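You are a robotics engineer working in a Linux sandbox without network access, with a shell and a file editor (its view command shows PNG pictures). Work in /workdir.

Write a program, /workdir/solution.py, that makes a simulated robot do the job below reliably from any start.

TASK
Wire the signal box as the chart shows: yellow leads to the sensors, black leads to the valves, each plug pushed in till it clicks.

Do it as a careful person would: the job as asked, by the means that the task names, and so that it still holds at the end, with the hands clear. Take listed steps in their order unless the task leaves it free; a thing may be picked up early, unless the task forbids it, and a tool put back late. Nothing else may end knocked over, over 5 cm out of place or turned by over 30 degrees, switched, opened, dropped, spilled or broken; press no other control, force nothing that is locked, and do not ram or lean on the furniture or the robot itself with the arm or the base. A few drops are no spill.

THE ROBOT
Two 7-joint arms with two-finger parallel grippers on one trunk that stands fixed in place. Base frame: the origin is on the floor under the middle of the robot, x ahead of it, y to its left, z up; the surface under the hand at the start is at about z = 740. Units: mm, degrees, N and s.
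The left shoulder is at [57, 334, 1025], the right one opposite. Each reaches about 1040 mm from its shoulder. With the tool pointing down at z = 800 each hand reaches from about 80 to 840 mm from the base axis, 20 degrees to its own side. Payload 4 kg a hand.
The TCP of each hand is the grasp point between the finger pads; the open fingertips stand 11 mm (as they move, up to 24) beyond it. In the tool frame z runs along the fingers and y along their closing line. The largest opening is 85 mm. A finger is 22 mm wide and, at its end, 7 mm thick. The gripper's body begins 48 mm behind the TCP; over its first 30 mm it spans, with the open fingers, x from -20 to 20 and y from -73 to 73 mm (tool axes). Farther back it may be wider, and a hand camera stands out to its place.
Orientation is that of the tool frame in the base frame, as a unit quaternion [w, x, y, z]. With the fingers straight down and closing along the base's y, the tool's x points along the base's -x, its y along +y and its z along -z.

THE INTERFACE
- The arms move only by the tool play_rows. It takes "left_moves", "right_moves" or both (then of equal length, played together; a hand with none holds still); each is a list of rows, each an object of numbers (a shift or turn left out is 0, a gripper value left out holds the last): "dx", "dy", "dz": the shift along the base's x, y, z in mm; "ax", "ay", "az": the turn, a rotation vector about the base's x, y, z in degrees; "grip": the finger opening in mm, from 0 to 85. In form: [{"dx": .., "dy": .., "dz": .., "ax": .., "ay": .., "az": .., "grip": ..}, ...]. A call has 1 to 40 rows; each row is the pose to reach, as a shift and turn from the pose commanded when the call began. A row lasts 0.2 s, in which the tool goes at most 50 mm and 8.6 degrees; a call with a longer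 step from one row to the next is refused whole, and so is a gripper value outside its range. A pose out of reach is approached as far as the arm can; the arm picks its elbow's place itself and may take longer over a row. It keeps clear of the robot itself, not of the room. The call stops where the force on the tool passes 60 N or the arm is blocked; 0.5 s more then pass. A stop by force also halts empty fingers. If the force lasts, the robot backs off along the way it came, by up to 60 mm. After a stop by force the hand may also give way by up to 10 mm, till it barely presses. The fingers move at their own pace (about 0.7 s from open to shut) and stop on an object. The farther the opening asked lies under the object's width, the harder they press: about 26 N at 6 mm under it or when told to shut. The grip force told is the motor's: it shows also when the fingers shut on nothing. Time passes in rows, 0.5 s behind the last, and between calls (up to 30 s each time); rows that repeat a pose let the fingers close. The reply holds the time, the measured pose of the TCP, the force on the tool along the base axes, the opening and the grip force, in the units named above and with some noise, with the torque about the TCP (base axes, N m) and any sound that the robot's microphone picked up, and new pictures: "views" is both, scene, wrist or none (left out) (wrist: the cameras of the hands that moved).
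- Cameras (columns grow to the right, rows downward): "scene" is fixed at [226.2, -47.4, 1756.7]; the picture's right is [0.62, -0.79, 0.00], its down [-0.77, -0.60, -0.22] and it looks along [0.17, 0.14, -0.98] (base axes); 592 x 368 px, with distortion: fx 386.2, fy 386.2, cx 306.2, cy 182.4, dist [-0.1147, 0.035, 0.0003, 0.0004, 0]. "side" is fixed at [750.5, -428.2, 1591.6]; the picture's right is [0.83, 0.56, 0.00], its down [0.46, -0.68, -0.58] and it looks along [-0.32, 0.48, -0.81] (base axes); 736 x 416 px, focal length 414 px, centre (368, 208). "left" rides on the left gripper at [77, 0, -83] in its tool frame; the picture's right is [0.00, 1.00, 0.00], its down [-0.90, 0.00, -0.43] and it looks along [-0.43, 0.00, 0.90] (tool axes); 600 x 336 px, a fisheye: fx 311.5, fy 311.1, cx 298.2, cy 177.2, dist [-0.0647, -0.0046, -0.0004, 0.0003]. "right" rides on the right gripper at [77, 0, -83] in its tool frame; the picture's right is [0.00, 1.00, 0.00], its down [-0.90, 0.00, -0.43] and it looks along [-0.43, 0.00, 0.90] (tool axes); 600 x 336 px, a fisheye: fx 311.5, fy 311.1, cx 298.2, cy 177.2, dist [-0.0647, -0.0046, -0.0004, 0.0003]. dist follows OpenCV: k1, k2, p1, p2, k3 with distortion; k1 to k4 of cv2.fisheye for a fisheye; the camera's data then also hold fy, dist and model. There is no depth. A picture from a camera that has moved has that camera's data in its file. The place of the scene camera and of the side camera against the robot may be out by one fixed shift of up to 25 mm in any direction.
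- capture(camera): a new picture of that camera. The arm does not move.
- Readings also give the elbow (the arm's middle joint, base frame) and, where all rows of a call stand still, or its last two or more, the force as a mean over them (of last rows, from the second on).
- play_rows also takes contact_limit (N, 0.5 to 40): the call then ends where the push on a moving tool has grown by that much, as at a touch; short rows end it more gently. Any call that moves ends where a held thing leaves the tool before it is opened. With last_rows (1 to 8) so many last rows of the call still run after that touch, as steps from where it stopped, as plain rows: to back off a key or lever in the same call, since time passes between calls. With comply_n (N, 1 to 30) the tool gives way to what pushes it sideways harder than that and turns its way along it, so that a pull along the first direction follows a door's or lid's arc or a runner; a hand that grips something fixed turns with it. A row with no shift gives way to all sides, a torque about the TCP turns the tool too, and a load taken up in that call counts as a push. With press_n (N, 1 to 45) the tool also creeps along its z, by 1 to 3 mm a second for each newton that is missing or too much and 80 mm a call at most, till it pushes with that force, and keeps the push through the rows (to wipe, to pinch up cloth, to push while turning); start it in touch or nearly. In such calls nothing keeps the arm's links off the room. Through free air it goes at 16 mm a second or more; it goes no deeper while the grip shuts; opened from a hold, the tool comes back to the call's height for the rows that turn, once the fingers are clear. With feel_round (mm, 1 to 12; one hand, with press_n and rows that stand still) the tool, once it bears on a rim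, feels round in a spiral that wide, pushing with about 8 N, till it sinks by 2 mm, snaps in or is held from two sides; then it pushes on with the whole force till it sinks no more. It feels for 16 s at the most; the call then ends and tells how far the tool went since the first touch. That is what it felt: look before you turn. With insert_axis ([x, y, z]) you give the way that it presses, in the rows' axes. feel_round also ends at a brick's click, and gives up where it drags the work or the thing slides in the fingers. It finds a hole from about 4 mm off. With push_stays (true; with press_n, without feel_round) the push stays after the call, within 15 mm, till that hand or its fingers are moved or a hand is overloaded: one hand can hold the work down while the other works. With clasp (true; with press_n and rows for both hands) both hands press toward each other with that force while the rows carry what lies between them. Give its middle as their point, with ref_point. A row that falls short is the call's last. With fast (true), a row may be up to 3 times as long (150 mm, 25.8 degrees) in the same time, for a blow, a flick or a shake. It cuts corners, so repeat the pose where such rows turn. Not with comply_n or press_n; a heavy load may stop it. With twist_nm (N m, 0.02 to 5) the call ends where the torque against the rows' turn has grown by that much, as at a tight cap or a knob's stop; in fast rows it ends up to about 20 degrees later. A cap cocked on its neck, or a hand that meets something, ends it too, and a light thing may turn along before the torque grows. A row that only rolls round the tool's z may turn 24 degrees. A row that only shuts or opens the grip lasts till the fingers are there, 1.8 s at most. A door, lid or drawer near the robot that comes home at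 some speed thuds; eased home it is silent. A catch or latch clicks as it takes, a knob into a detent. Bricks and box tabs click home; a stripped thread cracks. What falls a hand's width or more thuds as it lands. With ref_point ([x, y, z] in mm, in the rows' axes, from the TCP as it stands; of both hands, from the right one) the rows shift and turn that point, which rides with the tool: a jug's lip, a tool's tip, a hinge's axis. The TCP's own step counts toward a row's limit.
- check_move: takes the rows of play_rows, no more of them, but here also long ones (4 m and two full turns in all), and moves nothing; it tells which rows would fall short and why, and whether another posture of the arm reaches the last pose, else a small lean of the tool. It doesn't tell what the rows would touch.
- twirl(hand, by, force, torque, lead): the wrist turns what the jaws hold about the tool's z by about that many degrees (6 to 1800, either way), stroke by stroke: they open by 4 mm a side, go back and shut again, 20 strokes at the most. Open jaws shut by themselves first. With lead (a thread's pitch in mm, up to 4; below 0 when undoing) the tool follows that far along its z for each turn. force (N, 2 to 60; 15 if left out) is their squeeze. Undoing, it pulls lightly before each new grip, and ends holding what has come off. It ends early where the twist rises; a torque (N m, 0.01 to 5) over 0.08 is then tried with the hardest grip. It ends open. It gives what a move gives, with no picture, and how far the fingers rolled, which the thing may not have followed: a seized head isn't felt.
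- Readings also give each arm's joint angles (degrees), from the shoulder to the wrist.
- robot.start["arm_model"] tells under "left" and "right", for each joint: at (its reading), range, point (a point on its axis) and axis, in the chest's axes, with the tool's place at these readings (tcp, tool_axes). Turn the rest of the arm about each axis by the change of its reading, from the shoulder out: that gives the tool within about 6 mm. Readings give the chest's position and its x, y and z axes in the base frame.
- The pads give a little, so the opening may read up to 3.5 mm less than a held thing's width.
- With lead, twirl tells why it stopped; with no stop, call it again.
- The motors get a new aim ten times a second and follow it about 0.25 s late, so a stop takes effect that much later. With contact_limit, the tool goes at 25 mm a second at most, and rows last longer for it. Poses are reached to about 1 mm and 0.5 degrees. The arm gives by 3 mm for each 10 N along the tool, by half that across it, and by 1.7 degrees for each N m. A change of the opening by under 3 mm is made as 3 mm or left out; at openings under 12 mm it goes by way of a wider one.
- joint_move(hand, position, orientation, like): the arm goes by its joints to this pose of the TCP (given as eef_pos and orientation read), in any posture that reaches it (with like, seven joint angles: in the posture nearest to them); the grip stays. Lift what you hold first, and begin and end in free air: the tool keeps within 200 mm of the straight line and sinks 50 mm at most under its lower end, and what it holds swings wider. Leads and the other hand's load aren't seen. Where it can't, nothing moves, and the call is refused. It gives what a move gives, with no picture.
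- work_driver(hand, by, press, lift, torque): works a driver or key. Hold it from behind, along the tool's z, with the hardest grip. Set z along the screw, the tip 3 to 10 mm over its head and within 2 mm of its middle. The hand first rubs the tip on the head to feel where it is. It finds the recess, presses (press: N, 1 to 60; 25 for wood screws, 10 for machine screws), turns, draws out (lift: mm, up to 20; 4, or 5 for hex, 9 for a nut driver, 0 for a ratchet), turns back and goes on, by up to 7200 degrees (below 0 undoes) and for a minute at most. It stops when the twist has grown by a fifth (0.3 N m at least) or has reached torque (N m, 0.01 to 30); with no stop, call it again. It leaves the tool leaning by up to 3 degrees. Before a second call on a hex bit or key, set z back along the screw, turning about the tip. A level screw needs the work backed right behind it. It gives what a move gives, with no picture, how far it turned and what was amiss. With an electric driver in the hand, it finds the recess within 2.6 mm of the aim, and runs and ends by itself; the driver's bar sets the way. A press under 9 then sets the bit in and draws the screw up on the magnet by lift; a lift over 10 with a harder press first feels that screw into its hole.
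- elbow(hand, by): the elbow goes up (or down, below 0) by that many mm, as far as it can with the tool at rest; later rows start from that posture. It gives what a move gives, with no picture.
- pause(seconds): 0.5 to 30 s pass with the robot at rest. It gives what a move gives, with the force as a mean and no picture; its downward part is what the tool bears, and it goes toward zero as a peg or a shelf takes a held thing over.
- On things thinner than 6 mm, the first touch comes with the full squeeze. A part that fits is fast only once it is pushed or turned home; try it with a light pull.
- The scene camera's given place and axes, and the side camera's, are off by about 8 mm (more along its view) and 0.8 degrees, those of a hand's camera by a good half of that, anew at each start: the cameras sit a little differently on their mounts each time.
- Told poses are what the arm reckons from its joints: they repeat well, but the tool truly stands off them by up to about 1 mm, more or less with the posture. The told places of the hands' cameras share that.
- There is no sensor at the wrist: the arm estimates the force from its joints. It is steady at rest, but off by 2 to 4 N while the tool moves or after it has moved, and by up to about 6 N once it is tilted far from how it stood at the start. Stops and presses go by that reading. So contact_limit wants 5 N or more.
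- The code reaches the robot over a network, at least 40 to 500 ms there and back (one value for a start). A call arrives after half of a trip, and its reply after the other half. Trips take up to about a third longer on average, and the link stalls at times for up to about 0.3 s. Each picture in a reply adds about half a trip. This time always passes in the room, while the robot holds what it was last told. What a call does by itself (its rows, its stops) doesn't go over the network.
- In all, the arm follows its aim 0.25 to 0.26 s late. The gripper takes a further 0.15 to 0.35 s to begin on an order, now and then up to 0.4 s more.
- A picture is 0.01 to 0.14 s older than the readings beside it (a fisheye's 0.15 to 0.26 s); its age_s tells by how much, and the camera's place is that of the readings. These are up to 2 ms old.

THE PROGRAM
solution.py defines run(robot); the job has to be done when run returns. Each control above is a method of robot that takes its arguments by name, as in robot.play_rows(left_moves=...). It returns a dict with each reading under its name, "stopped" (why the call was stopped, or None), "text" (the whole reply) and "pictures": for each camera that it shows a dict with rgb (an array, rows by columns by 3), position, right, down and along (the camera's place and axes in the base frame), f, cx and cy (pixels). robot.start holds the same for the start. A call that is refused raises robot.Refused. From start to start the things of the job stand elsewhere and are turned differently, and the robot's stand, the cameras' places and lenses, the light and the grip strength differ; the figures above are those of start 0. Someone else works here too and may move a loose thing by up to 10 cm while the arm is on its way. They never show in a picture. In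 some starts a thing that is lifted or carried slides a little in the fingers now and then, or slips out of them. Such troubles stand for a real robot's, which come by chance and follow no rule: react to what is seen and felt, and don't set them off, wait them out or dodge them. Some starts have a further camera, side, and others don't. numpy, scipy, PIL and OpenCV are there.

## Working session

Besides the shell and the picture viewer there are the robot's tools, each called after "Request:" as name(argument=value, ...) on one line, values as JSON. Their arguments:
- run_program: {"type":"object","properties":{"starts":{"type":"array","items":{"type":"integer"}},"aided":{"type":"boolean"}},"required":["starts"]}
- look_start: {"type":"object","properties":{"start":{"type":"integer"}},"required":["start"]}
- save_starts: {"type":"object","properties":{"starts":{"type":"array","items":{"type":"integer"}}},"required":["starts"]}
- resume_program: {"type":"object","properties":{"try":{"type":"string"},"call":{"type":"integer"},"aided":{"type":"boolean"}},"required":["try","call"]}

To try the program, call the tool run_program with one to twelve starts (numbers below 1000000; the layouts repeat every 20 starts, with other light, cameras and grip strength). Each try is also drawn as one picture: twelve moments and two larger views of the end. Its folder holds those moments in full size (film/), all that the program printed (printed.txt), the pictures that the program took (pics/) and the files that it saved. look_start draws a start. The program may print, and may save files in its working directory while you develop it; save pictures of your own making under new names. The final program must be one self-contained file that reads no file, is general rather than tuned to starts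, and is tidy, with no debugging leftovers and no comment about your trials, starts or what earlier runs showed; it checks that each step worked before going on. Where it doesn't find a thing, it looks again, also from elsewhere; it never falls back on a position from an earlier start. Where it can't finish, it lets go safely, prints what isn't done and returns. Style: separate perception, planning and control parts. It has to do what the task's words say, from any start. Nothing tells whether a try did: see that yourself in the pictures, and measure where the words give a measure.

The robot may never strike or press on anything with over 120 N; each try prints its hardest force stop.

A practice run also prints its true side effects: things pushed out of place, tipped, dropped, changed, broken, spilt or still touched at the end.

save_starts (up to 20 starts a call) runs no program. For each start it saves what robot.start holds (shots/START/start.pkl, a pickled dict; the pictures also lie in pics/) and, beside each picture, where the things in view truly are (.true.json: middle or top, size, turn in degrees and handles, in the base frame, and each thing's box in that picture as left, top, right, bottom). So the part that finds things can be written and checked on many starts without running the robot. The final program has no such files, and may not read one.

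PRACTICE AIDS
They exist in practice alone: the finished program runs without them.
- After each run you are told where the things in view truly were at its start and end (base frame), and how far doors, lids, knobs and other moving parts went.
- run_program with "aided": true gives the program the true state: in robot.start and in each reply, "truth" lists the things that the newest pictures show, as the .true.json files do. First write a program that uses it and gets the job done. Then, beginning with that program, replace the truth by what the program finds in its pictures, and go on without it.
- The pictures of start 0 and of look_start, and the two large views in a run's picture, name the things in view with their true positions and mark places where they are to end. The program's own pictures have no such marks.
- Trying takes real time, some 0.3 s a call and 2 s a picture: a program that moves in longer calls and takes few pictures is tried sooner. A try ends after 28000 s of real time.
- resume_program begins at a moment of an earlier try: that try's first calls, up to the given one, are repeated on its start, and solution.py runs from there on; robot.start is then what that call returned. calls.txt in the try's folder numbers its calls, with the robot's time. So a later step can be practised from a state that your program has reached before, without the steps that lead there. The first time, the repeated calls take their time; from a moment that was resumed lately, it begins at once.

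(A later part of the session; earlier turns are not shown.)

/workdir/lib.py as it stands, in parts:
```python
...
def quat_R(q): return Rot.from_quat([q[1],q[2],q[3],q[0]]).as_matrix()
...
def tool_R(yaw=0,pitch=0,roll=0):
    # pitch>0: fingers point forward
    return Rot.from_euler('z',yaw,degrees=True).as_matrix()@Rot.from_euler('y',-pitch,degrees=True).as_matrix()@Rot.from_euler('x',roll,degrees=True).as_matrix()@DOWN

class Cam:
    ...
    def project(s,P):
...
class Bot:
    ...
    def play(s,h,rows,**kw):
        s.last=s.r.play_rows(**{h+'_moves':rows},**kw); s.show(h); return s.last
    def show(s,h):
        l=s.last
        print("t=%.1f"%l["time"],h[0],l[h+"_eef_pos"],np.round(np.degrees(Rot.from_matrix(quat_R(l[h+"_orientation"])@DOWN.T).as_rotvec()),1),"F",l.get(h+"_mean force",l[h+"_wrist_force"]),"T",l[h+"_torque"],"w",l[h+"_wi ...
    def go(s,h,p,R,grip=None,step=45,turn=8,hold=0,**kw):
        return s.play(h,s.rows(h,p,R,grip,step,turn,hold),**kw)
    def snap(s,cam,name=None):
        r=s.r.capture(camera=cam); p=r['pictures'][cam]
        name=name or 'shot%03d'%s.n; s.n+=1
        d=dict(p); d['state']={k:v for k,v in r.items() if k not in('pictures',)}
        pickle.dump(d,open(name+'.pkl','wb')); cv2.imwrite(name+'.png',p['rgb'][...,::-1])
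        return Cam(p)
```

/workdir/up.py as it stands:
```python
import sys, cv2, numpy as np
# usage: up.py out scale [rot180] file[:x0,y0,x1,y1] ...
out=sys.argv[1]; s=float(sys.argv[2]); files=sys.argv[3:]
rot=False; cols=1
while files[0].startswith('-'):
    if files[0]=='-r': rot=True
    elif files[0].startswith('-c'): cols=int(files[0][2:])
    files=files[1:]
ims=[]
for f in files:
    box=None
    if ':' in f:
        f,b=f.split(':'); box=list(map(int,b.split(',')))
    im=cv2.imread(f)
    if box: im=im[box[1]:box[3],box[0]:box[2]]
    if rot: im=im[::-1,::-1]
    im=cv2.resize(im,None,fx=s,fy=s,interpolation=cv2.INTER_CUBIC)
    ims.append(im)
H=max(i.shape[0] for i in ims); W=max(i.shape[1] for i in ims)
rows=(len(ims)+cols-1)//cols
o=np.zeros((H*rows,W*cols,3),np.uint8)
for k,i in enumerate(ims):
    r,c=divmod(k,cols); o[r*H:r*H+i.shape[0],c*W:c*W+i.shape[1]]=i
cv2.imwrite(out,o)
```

Request:
resume_program(try="003_start0", call=14, aided=true)

```text
start 0: the program ran to its end; ended at 28 s after 15 calls; force stops 0; side effects: none; picture: runs/004_start0/film.png
truly, at the start (base frame, mm): yellow lead middle [346.0, 329.0, 743.0]; yellow plug middle [472.0, 330.0, 746.0], turned -101.0 degrees; yellow plug middle [463.0, 281.0, 746.0], turned -101.0 degrees; yellow lead middle [424.0, 228.0, 743.0]; yellow plug middle [549.0, 242.0, 746.0], turned -95.0 degrees; yellow plug middle [545.0, 193.0, 746.0], turned -95.0 degrees; yellow lead middle [349.0, 58.0, 743.0]; yellow plug middle [455.0, 126.0, 746.0], turned -69.0 degrees; yellow plug middle [473.0, 79.0, 746.0], turned -69.0 degrees; yellow lead middle [418.0, -35.0, 743.0]; yellow plug middle [541.0, -4.0, 746.0], turned -87.0 degrees; yellow plug middle [543.0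, -54.0, 746.0], turned -87.0 degrees; black lead middle [383.0, -128.0, 743.0]; black plug middle [507.0, -102.0, 746.0], turned -90.0 degrees; black plug middle [507.0, -152.0, 746.0], turned -90.0 degrees; black lead middle [361.0, -195.0, 744.0]
truly, at the end (base frame, mm): yellow lead middle [346.0, 329.0, 743.0]; yellow plug middle [472.0, 330.0, 746.0], turned -101.0 degrees; yellow plug middle [463.0, 281.0, 746.0], turned -101.0 degrees; yellow lead middle [424.0, 228.0, 743.0]; yellow plug middle [549.0, 242.0, 746.0], turned -95.0 degrees; yellow plug middle [545.0, 193.0, 746.0], turned -95.0 degrees; yellow lead middle [349.0, 58.0, 743.0]; yellow plug middle [455.0, 126.0, 746.0], turned -69.0 degrees; yellow plug middle [473.0, 79.0, 746.0], turned -69.0 degrees; yellow lead middle [435.0, -38.0, 752.0]; yellow plug middle [567.0, -10.0, 782.0], turned -90.0 degrees; yellow plug middle [546.0, -97.0, 747.0], turned -97.0 degrees; black lead middle [383.0, -128.0, 743.0]; black plug middle [507.0, -102.0, 747.0], turned -90.0 degrees; black plug middle [507.0, -152.0, 746.0], turned -90.0 degrees; black lead middle [361.0, -195.0, 744.0]
: 'it sank and bears again, or is held from two sides; the commanded pose is now the measured one'}
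time: 21.0
left_eef_pos: [566.4, -10.3, 801.6]
left_orientation: [-0.037, 0.0, 0.999, 0.008]
left_wrist_force: [0.1, 2.3, -0.4]
left_mean force: [-8.51, 2.64, 1.67]
left_torque: [-0.43, 0.13, -0.11]
left_width: 12.8
left_grip_force: 25.6
left_joint angles: [14.3, 66.1, -49.9, 59.3, 44.0, 75.6, 123.0]
left_elbow: [432.8, 243.0, 1199.7]
right_eef_pos: [449.6, -400.1, 1050.6]
right_orientation: [0.001, 0.0, 1.0, 0.0]
right_wrist_force: [-0.4, 0.3, 0.4]
right_mean force: [-0.4, 0.27, 0.94]
right_torque: [0.1, -0.1, 0.13]
right_width: 85.2
right_grip_force: 0.1
right_joint angles: [-57.9, 27.8, -72.9, 90.0, 26.7, 82.1, 163.1]
right_elbow: [153.0, -497.1, 1400.1]
left joints allow a turn about the tool's z of: [60.0, -340.0]
the left tool went since the first touch: [9.8, 0.3, 2.4]
chest position: [0.1, 0.1, 1024.8]
chest axes: [[1.0, 0.0, 0.0], [0.0, 1.0, 0.0], [0.0, 0.0, 1.0]]
heard: snap
stopped in row 10 (left hand): it sank and bears again, or is held from two sides; the commanded pose is now the measured one
[([567.0, -10.0, 783.0], -90.0, 88, [775.0, 790.0])]
t=23.9 l [568.0, -10.3, 800.6] [ 1.5  6.  -0.2] F [-20.12, 8.96, 5.9] T [-0.24, 0.69, 0.1] w 12.8 g 25.5  
time: 23.9
left_eef_pos: [568.0, -10.3, 800.6]
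left_orientation: [-0.052, 0.002, 0.999, 0.013]
left_wrist_force: [-22.9, 9.4, 6.3]
left_mean force: [-20.12, 8.96, 5.9]
left_torque: [-0.24, 0.69, 0.1]
left_width: 12.8
left_grip_force: 25.5
left_joint angles: [15.2, 67.6, -49.8, 55.4, 43.1, 78.7, 125.2]
left_elbow: [436.2, 235.8, 1190.0]
right_eef_pos: [449.2, -400.0, 1050.8]
right_orientation: [0.001, 0.0, 1.0, 0.0]
right_wrist_force: [-0.4, 0.3, 0.5]
right_mean force: [-0.36, 0.24, 0.49]
right_torque: [0.09, -0.09, 0.13]
right_width: 85.2
right_grip_force: 0.0
right_joint angles: [-57.9, 27.8, -72.9, 90.0, 26.7, 82.1, 163.1]
right_elbow: [153.0, -497.1, 1400.1]
left joints allow a turn about the tool's z of: [50.0, -340.0]
chest position: [-0.6, 0.2, 1024.8]
chest axes: [[1.0, 0.0, 0.0007], [0.0, 1.0, -0.0002], [-0.0007, 0.0002, 1.0]]
[([567.0, -10.0, 782.0], -90.0, 90, [775.0, 789.0])]
t=25.8 l [568.6, -10.1, 799.8] [ 1.5  6.  -0.2] F [1.41, 1.72, 0.29] T [-0.25, 0.3, -0.05] w 24.8 g 0.0  
[([567.0, -10.0, 782.0], -90.0, 90, [775.0, 789.0])]
t=27.3 l [572.5, -11.7, 830.5] [1.1 6.1 0. ] F [-14.0, 1.4, -6.4] T [-0.11, -1.18, -0.1] w 24.8 g 0.1  
[([567.0, -10.0, 782.0], -90.0, 90, [775.0, 789.0])]
```

```bash
cd /workdir; cut -c1-270 runs/004_start0/printed.txt | head -6;  python3 up.py tmp/a.png 1.5 -r -c2 runs/004_start0/shot00{0,1,2,3,4}.png runs/004_start0/film/11*.png
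```

```text
t=14.9 l [548.0, -11.4, 798.9] [ 0.5 -0.1  0.2] F [1.6, 1.8, -0.1] T [-0.31, 0.25, -0.07] w 12.8 g 25.7  {'taken': '', 'arm_model': {'left': {'at': [-36.11, 22.65, -80.19, 84.33, 22.35, 91.43, 137.34], 'range': [[-175.0, 175.0], [-126.0, 126.0], [-175.0, 175.0], [2.0, 1
[([549.0, -12.0, 780.0], -90.0, 90, [774.0, 787.0])]
t=16.3 l [553.7, -10.3, 798.3] [-0.2  0.   0.2] F [1.49, 1.26, 0.76] T [-0.19, 0.15, -0.1] w 12.8 g 25.8  
t=21.0 l [566.4, -10.3, 801.6] [0.9 4.2 0. ] F [-8.51, 2.64, 1.67] T [-0.43, 0.13, -0.11] w 12.8 g 25.6 stopped in row 10 (left hand): it sank and bears again, or is held from two sides; the commanded pose is now the measured one {'the left tool went since the first tou
time: 21.0
left_eef_pos: [566.4, -10.3, 801.6]
```

View /workdir/tmp/a.png

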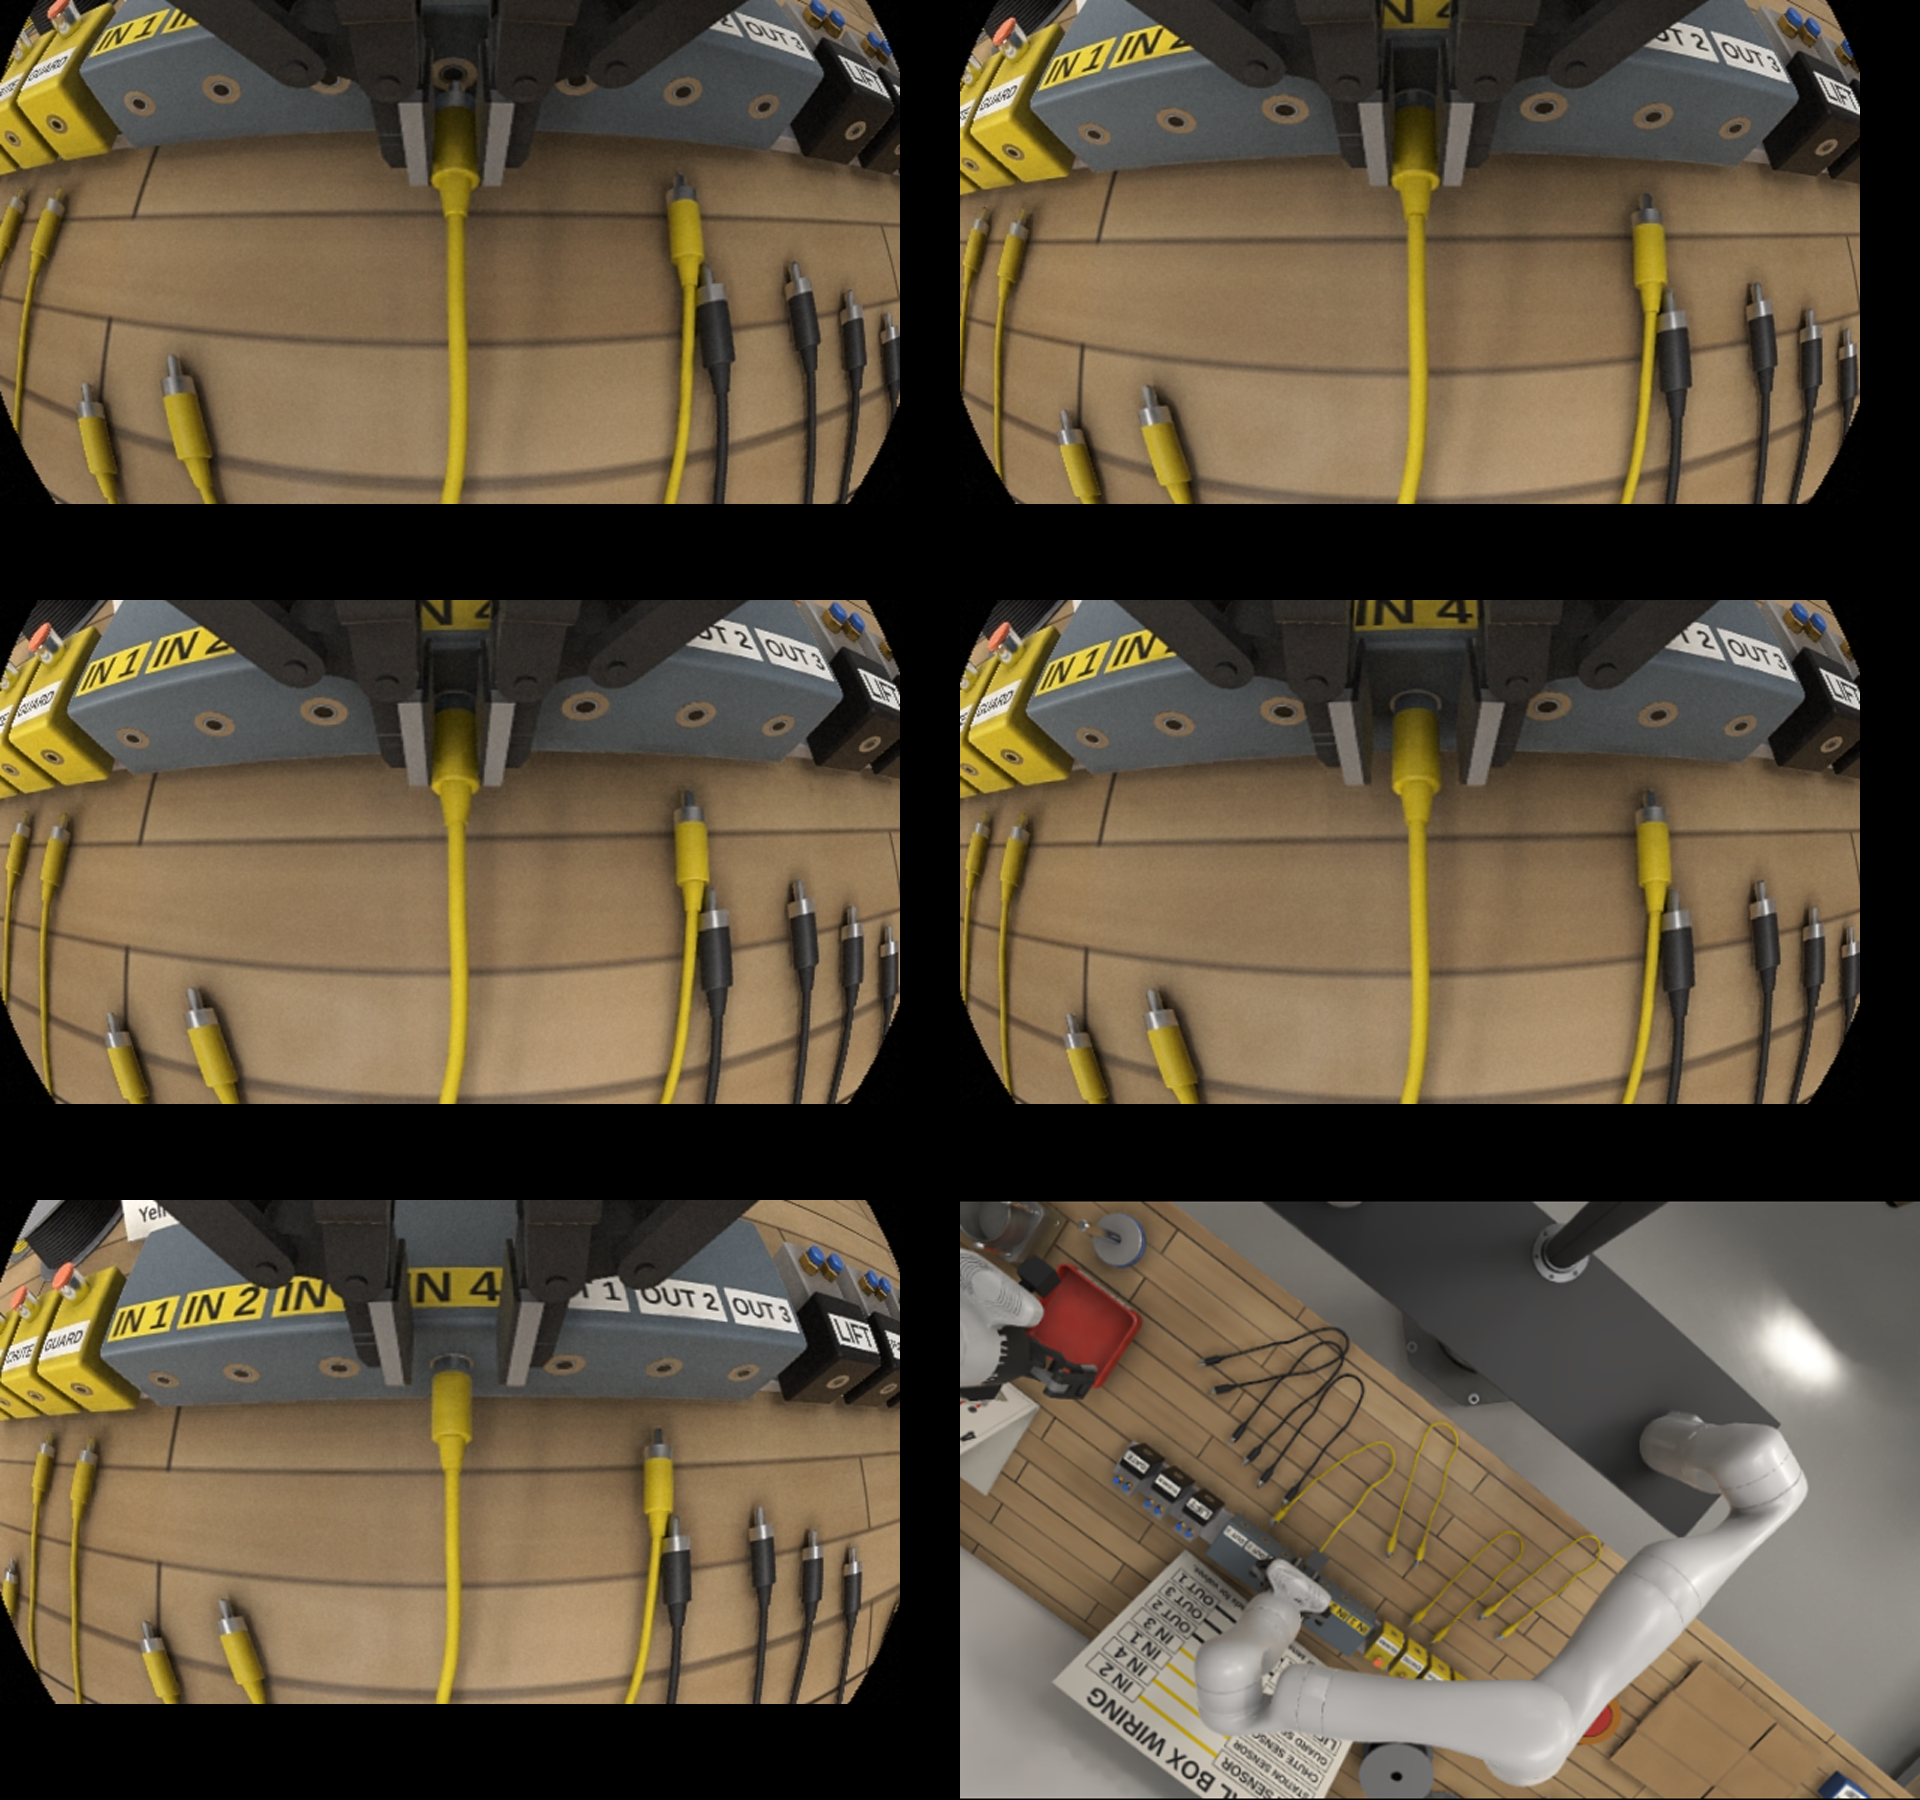

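```bash
cd /workdir; sed -i 's/"stopped","truth"))/"stopped","truth","arm_model","taken"))/' lib.py
cat > solution.py <<'EOF'
import sys; sys.path.insert(0,'/workdir')
from lib import *
def plug(b):
    r=b.r.capture(camera='left')
    print([ (t['centre'],t.get('yaw'),t.get('tilt'),t.get('foot_top_z')) for t in r['truth'] if 'plug' in t['name'] and t['centre'][2]>760])
def run(robot):
    b=Bot(robot); h='left'
    b.go(h,[554,-10.2,800.3],tool_R(0),hold=2); b.snap(h)
    b.play(h,[{}]*3)
    for k in range(14):
        b.play(h,[dict(dx=1.5)]*3)
        if 'heard' in b.last['text'] or b.last['left_wrist_force'][0]<-30: break
    plug(b); b.snap(h)
    b.play(h,[{}]*3)
    b.play(h,[dict(grip=25)]); b.snap(h); plug(b)
    b.play(h,[dict(dz=20),dict(dz=40),dict(dz=40)]); 
    b.play(h,[{}]*3);b.play(h,[{}]*3)
EOF
```

```text
(no output)
```

Request:
resume_program(try="003_start0", call=14, aided=true)

```text
start 0: the program ran to its end; ended at 38 s after 23 calls; force stops 0; side effects: none; picture: runs/005_start0/film.png
truly, at the start (base frame, mm): yellow lead middle [346.0, 329.0, 743.0]; yellow plug middle [472.0, 330.0, 746.0], turned -101.0 degrees; yellow plug middle [463.0, 281.0, 746.0], turned -101.0 degrees; yellow lead middle [424.0, 228.0, 743.0]; yellow plug middle [549.0, 242.0, 746.0], turned -95.0 degrees; yellow plug middle [545.0, 193.0, 746.0], turned -95.0 degrees; yellow lead middle [349.0, 58.0, 743.0]; yellow plug middle [455.0, 126.0, 746.0], turned -69.0 degrees; yellow plug middle [473.0, 79.0, 746.0], turned -69.0 degrees; yellow lead middle [418.0, -35.0, 743.0]; yellow plug middle [541.0, -4.0, 746.0], turned -87.0 degrees; yellow plug middle [543.0, -54.0, 746.0], turned -87.0 degrees; black lead middle [383.0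, -128.0, 743.0]; black plug middle [507.0, -102.0, 746.0], turned -90.0 degrees; black plug middle [507.0, -152.0, 746.0], turned -90.0 degrees; black lead middle [361.0, -195.0, 744.0]
truly, at the end (base frame, mm): yellow lead middle [346.0, 329.0, 743.0]; yellow plug middle [472.0, 330.0, 746.0], turned -101.0 degrees; yellow plug middle [463.0, 281.0, 746.0], turned -101.0 degrees; yellow lead middle [424.0, 228.0, 743.0]; yellow plug middle [549.0, 242.0, 746.0], turned -95.0 degrees; yellow plug middle [545.0, 193.0, 746.0], turned -95.0 degrees; yellow lead middle [349.0, 58.0, 743.0]; yellow plug middle [455.0, 126.0, 746.0], turned -69.0 degrees; yellow plug middle [473.0, 79.0, 746.0], turned -69.0 degrees; yellow lead middle [435.0, -38.0, 753.0]; yellow plug middle [567.0, -10.0, 782.0], turned -90.0 degrees; yellow plug middle [546.0, -97.0, 747.0], turned -98.0 degrees; black lead middle [383.0, -128.0, 743.0]; black plug middle [507.0, -102.0, 747.0], turned -91.0 degrees; black plug middle [507.0, -152.0, 746.0], turned -90.0 degrees; black lead middle [361.0, -195.0, 744.0]
t=16.2 l [553.9, -10.6, 800.4] [-0.2  0.   0.2] F [0.98, 1.76, 0.57] T [-0.28, 0.11, -0.09] w 12.8 g 24.9  
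t=17.5 l [553.9, -10.5, 800.5] [-0.2  0.   0.2] F [1.15, 1.75, 0.73] T [-0.29, 0.1, -0.09] w 12.8 g 25.6  
t=18.7 l [555.3, -10.7, 800.3] [-0.2  0.   0.2] F [2.65, 1.79, 0.18] T [-0.29, 0.29, -0.03] w 12.8 g 26.2  
t=19.9 l [556.3, -9.8, 800.7] [-0.1  0.1  0.3] F [-0.19, 2.05, 0.82] T [-0.03, 0.21, -0.02] w 12.8 g 25.2  
t=21.1 l [557.1, -9.8, 800.6] [-0.1  0.2  0.3] F [-1.25, 4.11, 1.02] T [-0.24, 0.23, -0.02] w 12.8 g 25.8  
t=22.3 l [557.6, -10.0, 800.6] [-0.1  0.3  0.2] F [-3.33, 3.83, 1.56] T [-0.28, 0.15, -0.01] w 12.8 g 25.1  
t=23.5 l [558.5, -9.8, 800.8] [0.  0.5 0.2] F [-6.33, 4.63, 2.16] T [-0.3, 0.12, 0.02] w 12.8 g 25.8  
t=24.7 l [558.6, -9.8, 800.8] [0.  0.6 0.2] F [-7.26, 4.94, 2.36] T [-0.28, 0.15, 0.02] w 12.8 g 25.5  
t=25.9 l [559.9, -9.7, 800.7] [0.1 0.6 0.2] F [-7.86, 5.76, 1.9] T [-0.32, 0.13, 0.03] w 12.8 g 25.8  
t=27.1 l [560.3, -9.8, 800.7] [0.1 0.6 0.2] F [-9.03, 5.75, 2.77] T [-0.25, 0.18, 0.05] w 12.8 g 25.3  
t=28.3 l [560.7, -9.9, 801.1] [0.1 0.7 0.2] F [-11.72, 5.94, 3.95] T [-0.09, 0.2, 0.05] w 12.8 g 25.8  
t=29.5 l [561.0, -9.8, 801.1] [0.1 0.8 0.1] F [-12.44, 5.79, 4.28] T [-0.12, 0.26, 0.03] w 12.8 g 26.2  
t=30.7 l [565.4, -10.0, 800.7] [0.  0.6 0.1] F [-8.88, 5.21, 1.27] T [-0.19, 0.28, 0.07] w 12.8 g 25.9  {'heard': 'snap'}
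[([567.0, -10.0, 782.0], -90.0, 89, [775.0, 789.0])]
t=32.2 l [565.4, -10.0, 800.7] [0.  0.6 0.1] F [-8.49, 4.97, 1.17] T [-0.19, 0.3, 0.06] w 12.8 g 26.1  
t=33.8 l [565.5, -10.0, 800.8] [0.  0.6 0.1] F [1.04, 1.08, -1.14] T [-0.2, 0.06, -0.01] w 24.8 g 0.0  
[([567.0, -10.0, 782.0], -90.0, 90, [775.0, 789.0])]
t=35.3 l [570.5, -10.8, 840.5] [-0.5  0.3  0.1] F [3.2, 0.5, -0.2] T [-0.07, 0.37, -0.12] w 24.8 g 0.0  
t=36.5 l [570.5, -10.7, 840.5] [-0.3  0.3  0.1] F [3.2, 0.52, -0.18] T [-0.07, 0.37, -0.13] w 24.8 g 0.1  
t=37.7 l [570.5, -10.8, 840.5] [-0.3  0.3  0.1] F [3.22, 0.53, -0.16] T [-0.06, 0.37, -0.12] w 24.8 g 0.1
```

```bash
cd /workdir; cat > meas3.py <<'EOF'
from lib import *
import glob
for f in sorted(glob.glob('runs/002_start0/shot*.pkl'))+sorted(glob.glob('runs/003_start0/shot00[0-5].pkl')):
    d=pickle.load(open(f,'rb')); c=Cam(d); s=d['state']
    R=quat_R(s['left_orientation']); p=np.array(s['left_eef_pos'])
    print(np.round(R.T@(c.pos-p),2), np.round(c.R@R,4).ravel(), d['age_s'])
for i in range(20):
    s=pickle.load(open(f'shots/{i}/start.pkl','rb'))
    o=[]
    for h in('left','right'):
        c=Cam(s['pictures'][h]); R=quat_R(s[h+'_orientation']); p=np.array(s[h+'_eef_pos'])
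        o+= [np.round(R.T@(c.pos-p),1), np.round(np.degrees(Rot.from_matrix(c.R@R@np.array([[0,1,0],[-.9026,0,-.4305],[-.4305,0,.9026]]).T).as_rotvec()),2)]
    print(i,*o)
EOF
python3 meas3.py; python3 up.py tmp/a.png 0.8 -r -c4 $(for i in $(seq 0 19); do echo shots/$i/pics/000_left.png; done);  python3 up.py tmp/b.png 0.8 -r -c4 $(for i in $(seq 0 19); do echo shots/$i/pics/000_right.png; done)
```

```text
Traceback (most recent call last):
  File "/workdir/meas3.py", line 5, in <module>
    R=quat_R(s['left_orientation']); p=np.array(s['left_eef_pos'])
             ~^^^^^^^^^^^^^^^^^^^^
KeyError: 'left_orientation'
```

View /workdir/tmp/b.png

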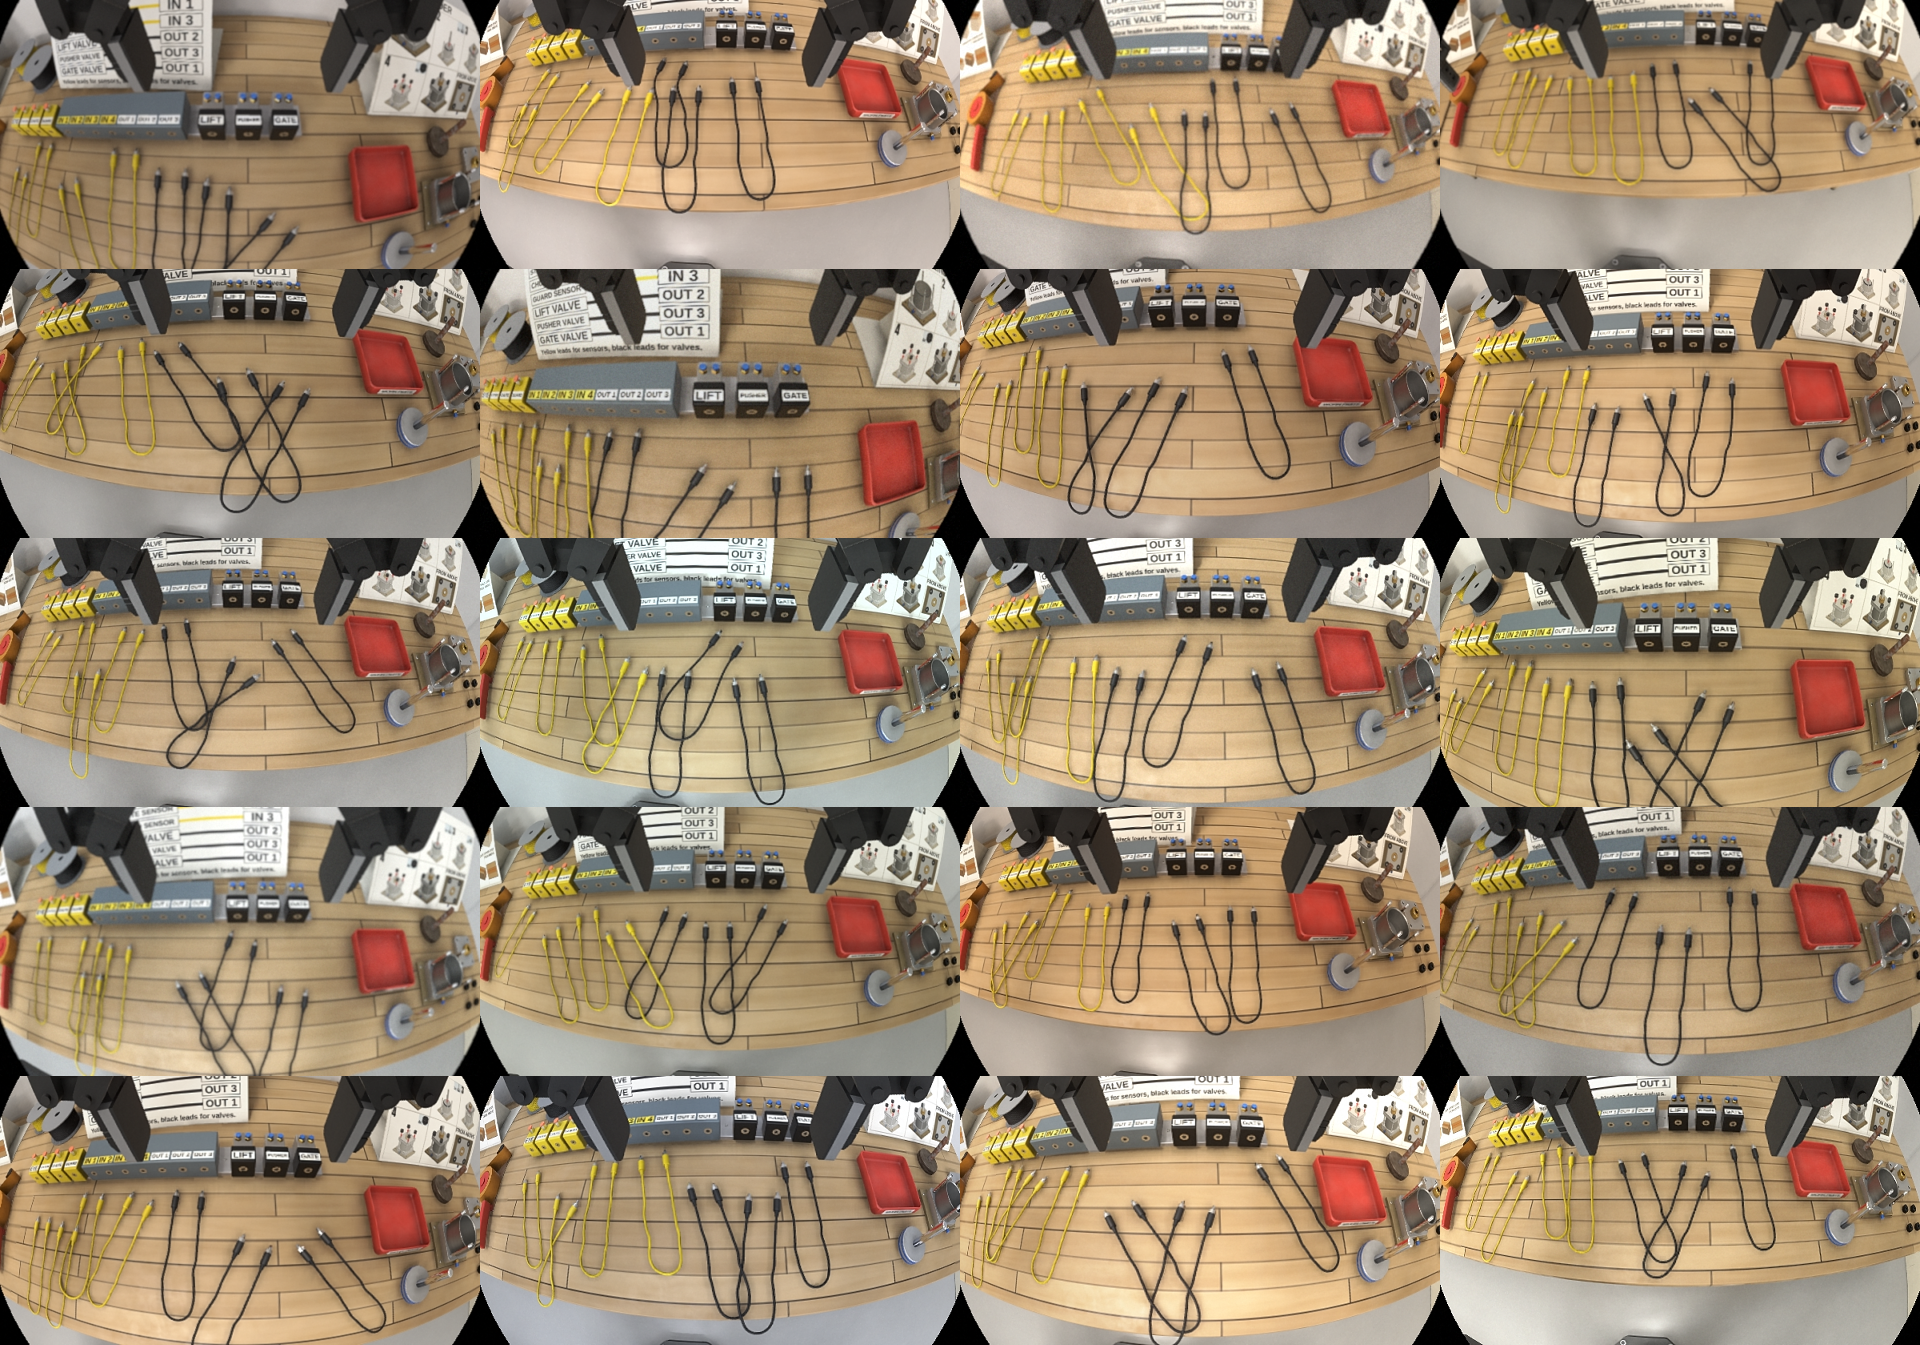

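```bash
cd /workdir; cat > meas3.py <<'EOF'
from lib import *
import glob,re
P=[[449.8, 50.1, 999.3,0.13, 0.001, 0.992, 0.0],[479.4, 49.7, 950.8,0.343, 0.001, 0.939, 0.0],[530.5, 200.6, 829.9,0.215, -0.001, 0.977, 0.001],[559.9, 99.7, 799.3,0.176, -0.001, 0.984, -0.002],[559.6, -30.2, 790.0,-0.003, 0.0, 1.0, 0.002],[560.7, -29.8, 900.4,-0.001, 0.0, 1.0, -0.001]]
for f,q in zip(sorted(glob.glob('runs/002_start0/shot*.pkl')),P):
    d=pickle.load(open(f,'rb')); c=Cam(d); s=d['state']
    R=quat_R(q[3:]); p=np.array(q[:3])
    print(np.round(R.T@(c.pos-p),2), np.round(c.R@R,4).ravel(), d['age_s'])
print({k:v for k,v in s.items() if k!='truth'})
for i in range(20):
    s=pickle.load(open(f'shots/{i}/start.pkl','rb'))
    o=[]
    for h in('left','right'):
        c=Cam(s['pictures'][h]); R=quat_R(s[h+'_orientation']); p=np.array(s[h+'_eef_pos'])
        o+= [np.round(R.T@(c.pos-p),1), np.round(np.degrees(Rot.from_matrix(c.R@R@np.array([[0,1,0],[-.9026,0,-.4305],[-.4305,0,.9026]]).T).as_rotvec()),2)]
    print(i,*o)
EOF
python3 meas3.py
```

```text
[ 75.78  -0.27 -83.34] [-6.000e-04  1.000e+00  1.800e-03 -9.025e-01  3.000e-04 -4.308e-01
 -4.308e-01 -1.900e-03  9.025e-01] 0.158
[ 75.4   -0.6  -82.93] [-4.000e-04  1.000e+00  1.000e-03 -9.030e-01  1.000e-04 -4.297e-01
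 -4.297e-01 -1.000e-03  9.030e-01] 0.174
[ 75.32  -0.69 -82.76] [-2.100e-03  1.000e+00  2.200e-03 -9.022e-01 -9.000e-04 -4.314e-01
 -4.314e-01 -2.900e-03  9.022e-01] 0.173
[ 75.66  -0.5  -83.18] [-2.300e-03  1.000e+00 -4.000e-04 -9.027e-01 -2.400e-03 -4.304e-01
 -4.304e-01 -7.000e-04  9.027e-01] 0.161
[ 75.4   -0.46 -83.55] [-1.800e-03  1.000e+00  6.000e-04 -9.026e-01 -1.400e-03 -4.303e-01
 -4.303e-01 -1.200e-03  9.027e-01] 0.16
[ 75.77  -0.37 -83.95] [-2.200e-03  1.000e+00  9.000e-04 -9.028e-01 -1.600e-03 -4.300e-01
 -4.300e-01 -1.700e-03  9.028e-01] 0.168
{'stopped': None, 'text': 'taken', 'taken': ''}
0 [ 76.   -0.5 -83.3] [-0.05  0.06 -0.09] [ 75.3   0.2 -82.6] [-0.05  0.06 -0.14]
1 [ 75.9  -0.3 -83.6] [0.01 0.08 0.05] [ 75.7   0.8 -82.4] [0.03 0.1  0.04]
2 [ 77.4   0.7 -83.5] [-0.06 -0.01 -0.03] [ 77.8   0.5 -82.5] [-0.01  0.03 -0.03]
3 [ 76.5   1.2 -83.3] [0.06 0.1  0.03] [ 76.8   1.2 -82.4] [0.04 0.05 0.02]
4 [ 76.1   0.  -83.5] [0.02 0.   0.08] [ 76.    1.  -82.5] [0.05 0.04 0.02]
5 [ 77.    0.6 -83.3] [-0.09  0.03  0.11] [ 77.8   0.7 -82.7] [-0.09  0.    0.04]
6 [ 77.1   0.9 -83.6] [ 0.02  0.14 -0.01] [ 77.7   0.3 -82.7] [0.04 0.08 0.07]
7 [ 77.    0.8 -83.5] [-0.12 -0.    0.12] [ 77.6   0.7 -82.6] [-0.09 -0.02  0.14]
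8 [ 76.7  -0.9 -83.3] [-0.01  0.12 -0.06] [ 76.3  -0.9 -82.5] [-0.01  0.11 -0.06]
9 [ 77.5  -0.8 -83.4] [ 0.03 -0.    0.01] [ 76.6  -1.1 -82.6] [-0.02  0.01 -0.06]
10 [ 76.2   0.7 -83. ] [ 0.06 -0.12  0.01] [ 77.    1.2 -82.5] [-0.07 -0.1   0.01]
11 [ 77.3  -0.9 -83.3] [-0.05 -0.03 -0.05] [ 77.   -0.7 -82.7] [-0.08  0.03 -0.1 ]
12 [ 76.9   1.1 -83.4] [-0.07 -0.09  0.01] [ 78.    0.6 -82.8] [-0.08 -0.1   0.08]
13 [ 76.3   0.5 -83.6] [-0.09  0.06  0.05] [ 77.    1.1 -82.9] [-0.07  0.08  0.02]
14 [ 77.3   0.9 -83.4] [ 0.03 -0.    0.09] [ 77.8   0.3 -82.7] [-0.07 -0.02  0.07]
15 [ 76.1   0.6 -83.5] [ 0.01  0.06 -0.02] [ 76.4   0.9 -82.7] [-0.1   0.08 -0.08]
16 [ 77.2  -1.2 -83.7] [-0.02  0.02  0.09] [ 76.7  -1.5 -82.5] [ 0.01 -0.01  0.06]
17 [ 78.1  -0.2 -83.6] [0.   0.02 0.01] [ 78.2  -0.7 -82.4] [ 0.02 -0.   -0.03]
18 [ 77.5  -0.9 -83.5] [ 0.07 -0.05  0.02] [ 76.9  -1.3 -82.8] [ 0.04 -0.07  0.  ]
19 [ 76.5   0.8 -83.6] [-0.01  0.03 -0.  ] [ 77.    1.  -82.7] [ 0.01 -0.03  0.04]
```

```bash
cd /workdir; cat >> lib.py <<'EOF'

def rect(cam,o,u,v,w,h,s,ticks=True):
    a,b=np.meshgrid(np.arange(int(w*s))/s,np.arange(int(h*s))/s)
    P=np.array(o)+a[...,None]*np.array(u)+b[...,None]*np.array(v)
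    uv=cam.project(P).astype(np.float32)
    im=cv2.remap(cam.rgb[...,::-1].copy(),uv[...,0],uv[...,1],cv2.INTER_CUBIC)
    if ticks:
        for k in range(0,w,10): cv2.line(im,(int(k*s),0),(int(k*s),14 if k%50==0 else 6),(0,0,255),1)
        for k in range(0,h,10): cv2.line(im,(0,int(k*s)),(14 if k%50==0 else 6,int(k*s)),(0,0,255),1)
    return im
def load_pic(path):
    import json
    d=json.load(open(path[:-4]+'.json')); d['rgb']=cv2.imread(path)[...,::-1].copy(); return d
EOF
cat > meas2.py <<'EOF'
from lib import *
cams=[Cam(pickle.load(open(f'runs/002_start0/shot00{i}.pkl','rb'))) for i in range(6)]
ims=[rect(cams[0],[690,390,805],[0,-1,0],[-1,0,0],780,150,2.4),rect(cams[5],[690,390,805],[0,-1,0],[-1,0,0],780,150,2.4),
 rect(Cam(load_pic('shots/0/pics/000_right.png')),[690,390,805],[0,-1,0],[-1,0,0],780,150,2.4),
 rect(cams[1],[583,390,830],[0,-1,0],[0,0,-1],780,110,2.4)]
cv2.imwrite('tmp/a.png',np.vstack(ims))
EOF
python3 meas2.py
```

```text
(no output)
```

View /workdir/tmp/a.png

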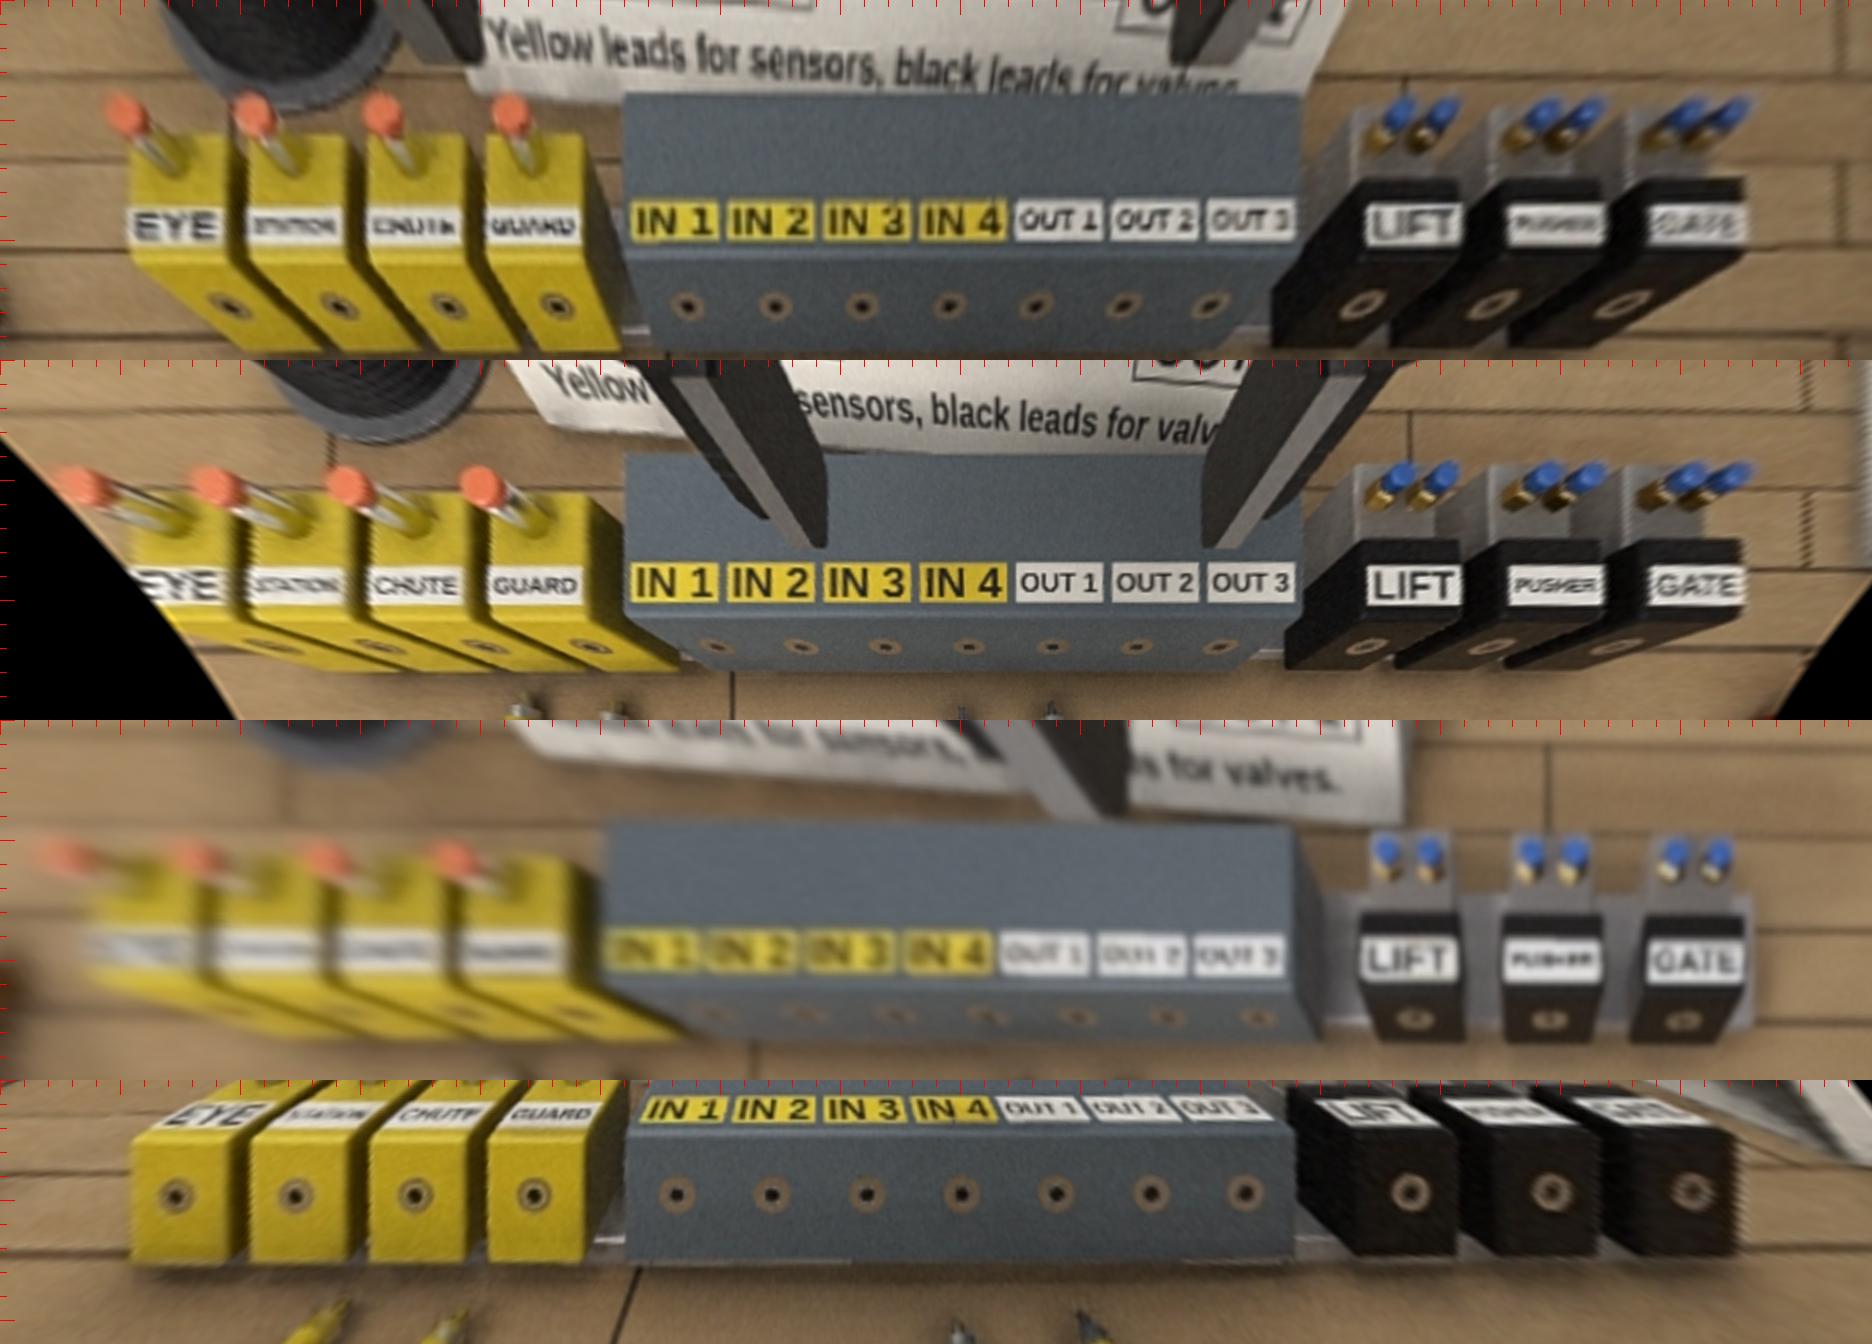

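```bash
cd /workdir; cat > railtest.py <<'EOF'
from lib import *
SOCK=np.array([330,280,230,180,120,80,40,0,-40,-80,-120,-190,-250,-310.])
def top_template(s):
    # rows: depth behind the face from 70 to 0, columns: y from +360 to -340
    d,y=np.meshgrid(np.arange(66,0,-s),np.arange(356,-336,-s),indexing='ij')
    im=np.zeros(d.shape+(3,),np.float32); m=np.zeros(d.shape,np.float32)
    def paint(sel,c): im[sel]=c; m[sel]=1
    paint((abs(y)<141)&(d<64),(90,100,112))
    for i,c in enumerate(SOCK):
        near=abs(y-c)
        if i<4: paint((near<20)&(d<32),(190,165,40))
        if i>10: paint((near<20)&(d<30),(30,30,30))
        paint((near<18.5)&(d>4)&(d<20),(170,150,45) if 4<=i<8 else (180,178,172))
    return im,m
def feat(im):
    im=np.log(im.astype(np.float32)+12)
    return np.stack([im.mean(-1),2*(im[...,1]-im[...,2]),2*(im[...,0]-im[...,1])],-1)
def coarse(cams):
    s=2.0; T,M=top_template(s); T=feat(T)
    best=(-1,)
    for yaw in np.arange(-12,12.1,1.5):
        R=Rot.from_euler('z',yaw,degrees=True).as_matrix()
        X,Y=np.meshgrid(np.arange(950,420,-s),np.arange(620,-600,-s),indexing='ij')
        P=np.stack([X,Y,np.full_like(X,805)],-1)@R.T
        ims=[];ws=[]
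        for c in cams:
            uv=c.project(P).astype(np.float32)
            ims.append(cv2.remap(c.rgb,uv[...,0],uv[...,1],cv2.INTER_LINEAR,borderMode=cv2.BORDER_REPLICATE)); ws.append(abs(P[...,1]-c.pos[1]))
        k=np.argmin(ws,0); im=np.take_along_axis(np.array(ims),k[None,...,None],0)[0]
        r=cv2.matchTemplate(feat(im),T,cv2.TM_CCOEFF_NORMED,mask=M); r[~np.isfinite(r)]=-1
        i,j=np.unravel_index(r.argmax(),r.shape)
        if r[i,j]>best[0]: best=(r[i,j],R@np.array([X[i,j]-66,Y[i,j]-356,0]),yaw)
    return best
if __name__=='__main__':
    import time
    for i in range(20):
        s=pickle.load(open(f'shots/{i}/start.pkl','rb')); t=time.time()
        b=coarse([Cam(s['pictures'][h]) for h in('left','right')]); print(i,np.round(b[0],2),np.round(b[1]),b[2],round(time.time()-t,1))
EOF
python3 railtest.py
```

```text
0 0.83 [582. -10.   0.] 0.0 2.3
1 0.66 [741.  41.   0.] -1.5 2.6
2 0.76 [684. -68.   0.] 0.0 2.8
3 0.81 [736. -56.   0.] 0.0 2.7
4 0.57 [742. -61.   0.] 1.5 2.7
5 0.85 [584.  88.   0.] 0.0 2.7
6 0.65 [740.  38.   0.] 0.0 2.6
7 0.65 [691. -62.   0.] -1.5 2.6
8 0.71 [728. -66.   0.] 0.0 2.8
9 0.74 [ 682. -114.    0.] 0.0 2.5
10 0.65 [690. -60.   0.] 0.0 2.7
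11 0.71 [630.  40.   0.] 0.0 2.6
12 0.81 [584. -14.   0.] 0.0 2.6
13 0.68 [682.  86.   0.] -1.5 2.2
14 0.66 [728. -60.   0.] 0.0 2.7
15 0.62 [731. -17.   0.] 1.5 2.5
16 0.7 [ 636. -108.    0.] 0.0 2.5
17 0.77 [681. -12.   0.] 1.5 2.4
18 0.6 [686. -60.   0.] 1.5 2.7
19 0.75 [735.  41.   0.] 1.5 2.8
```

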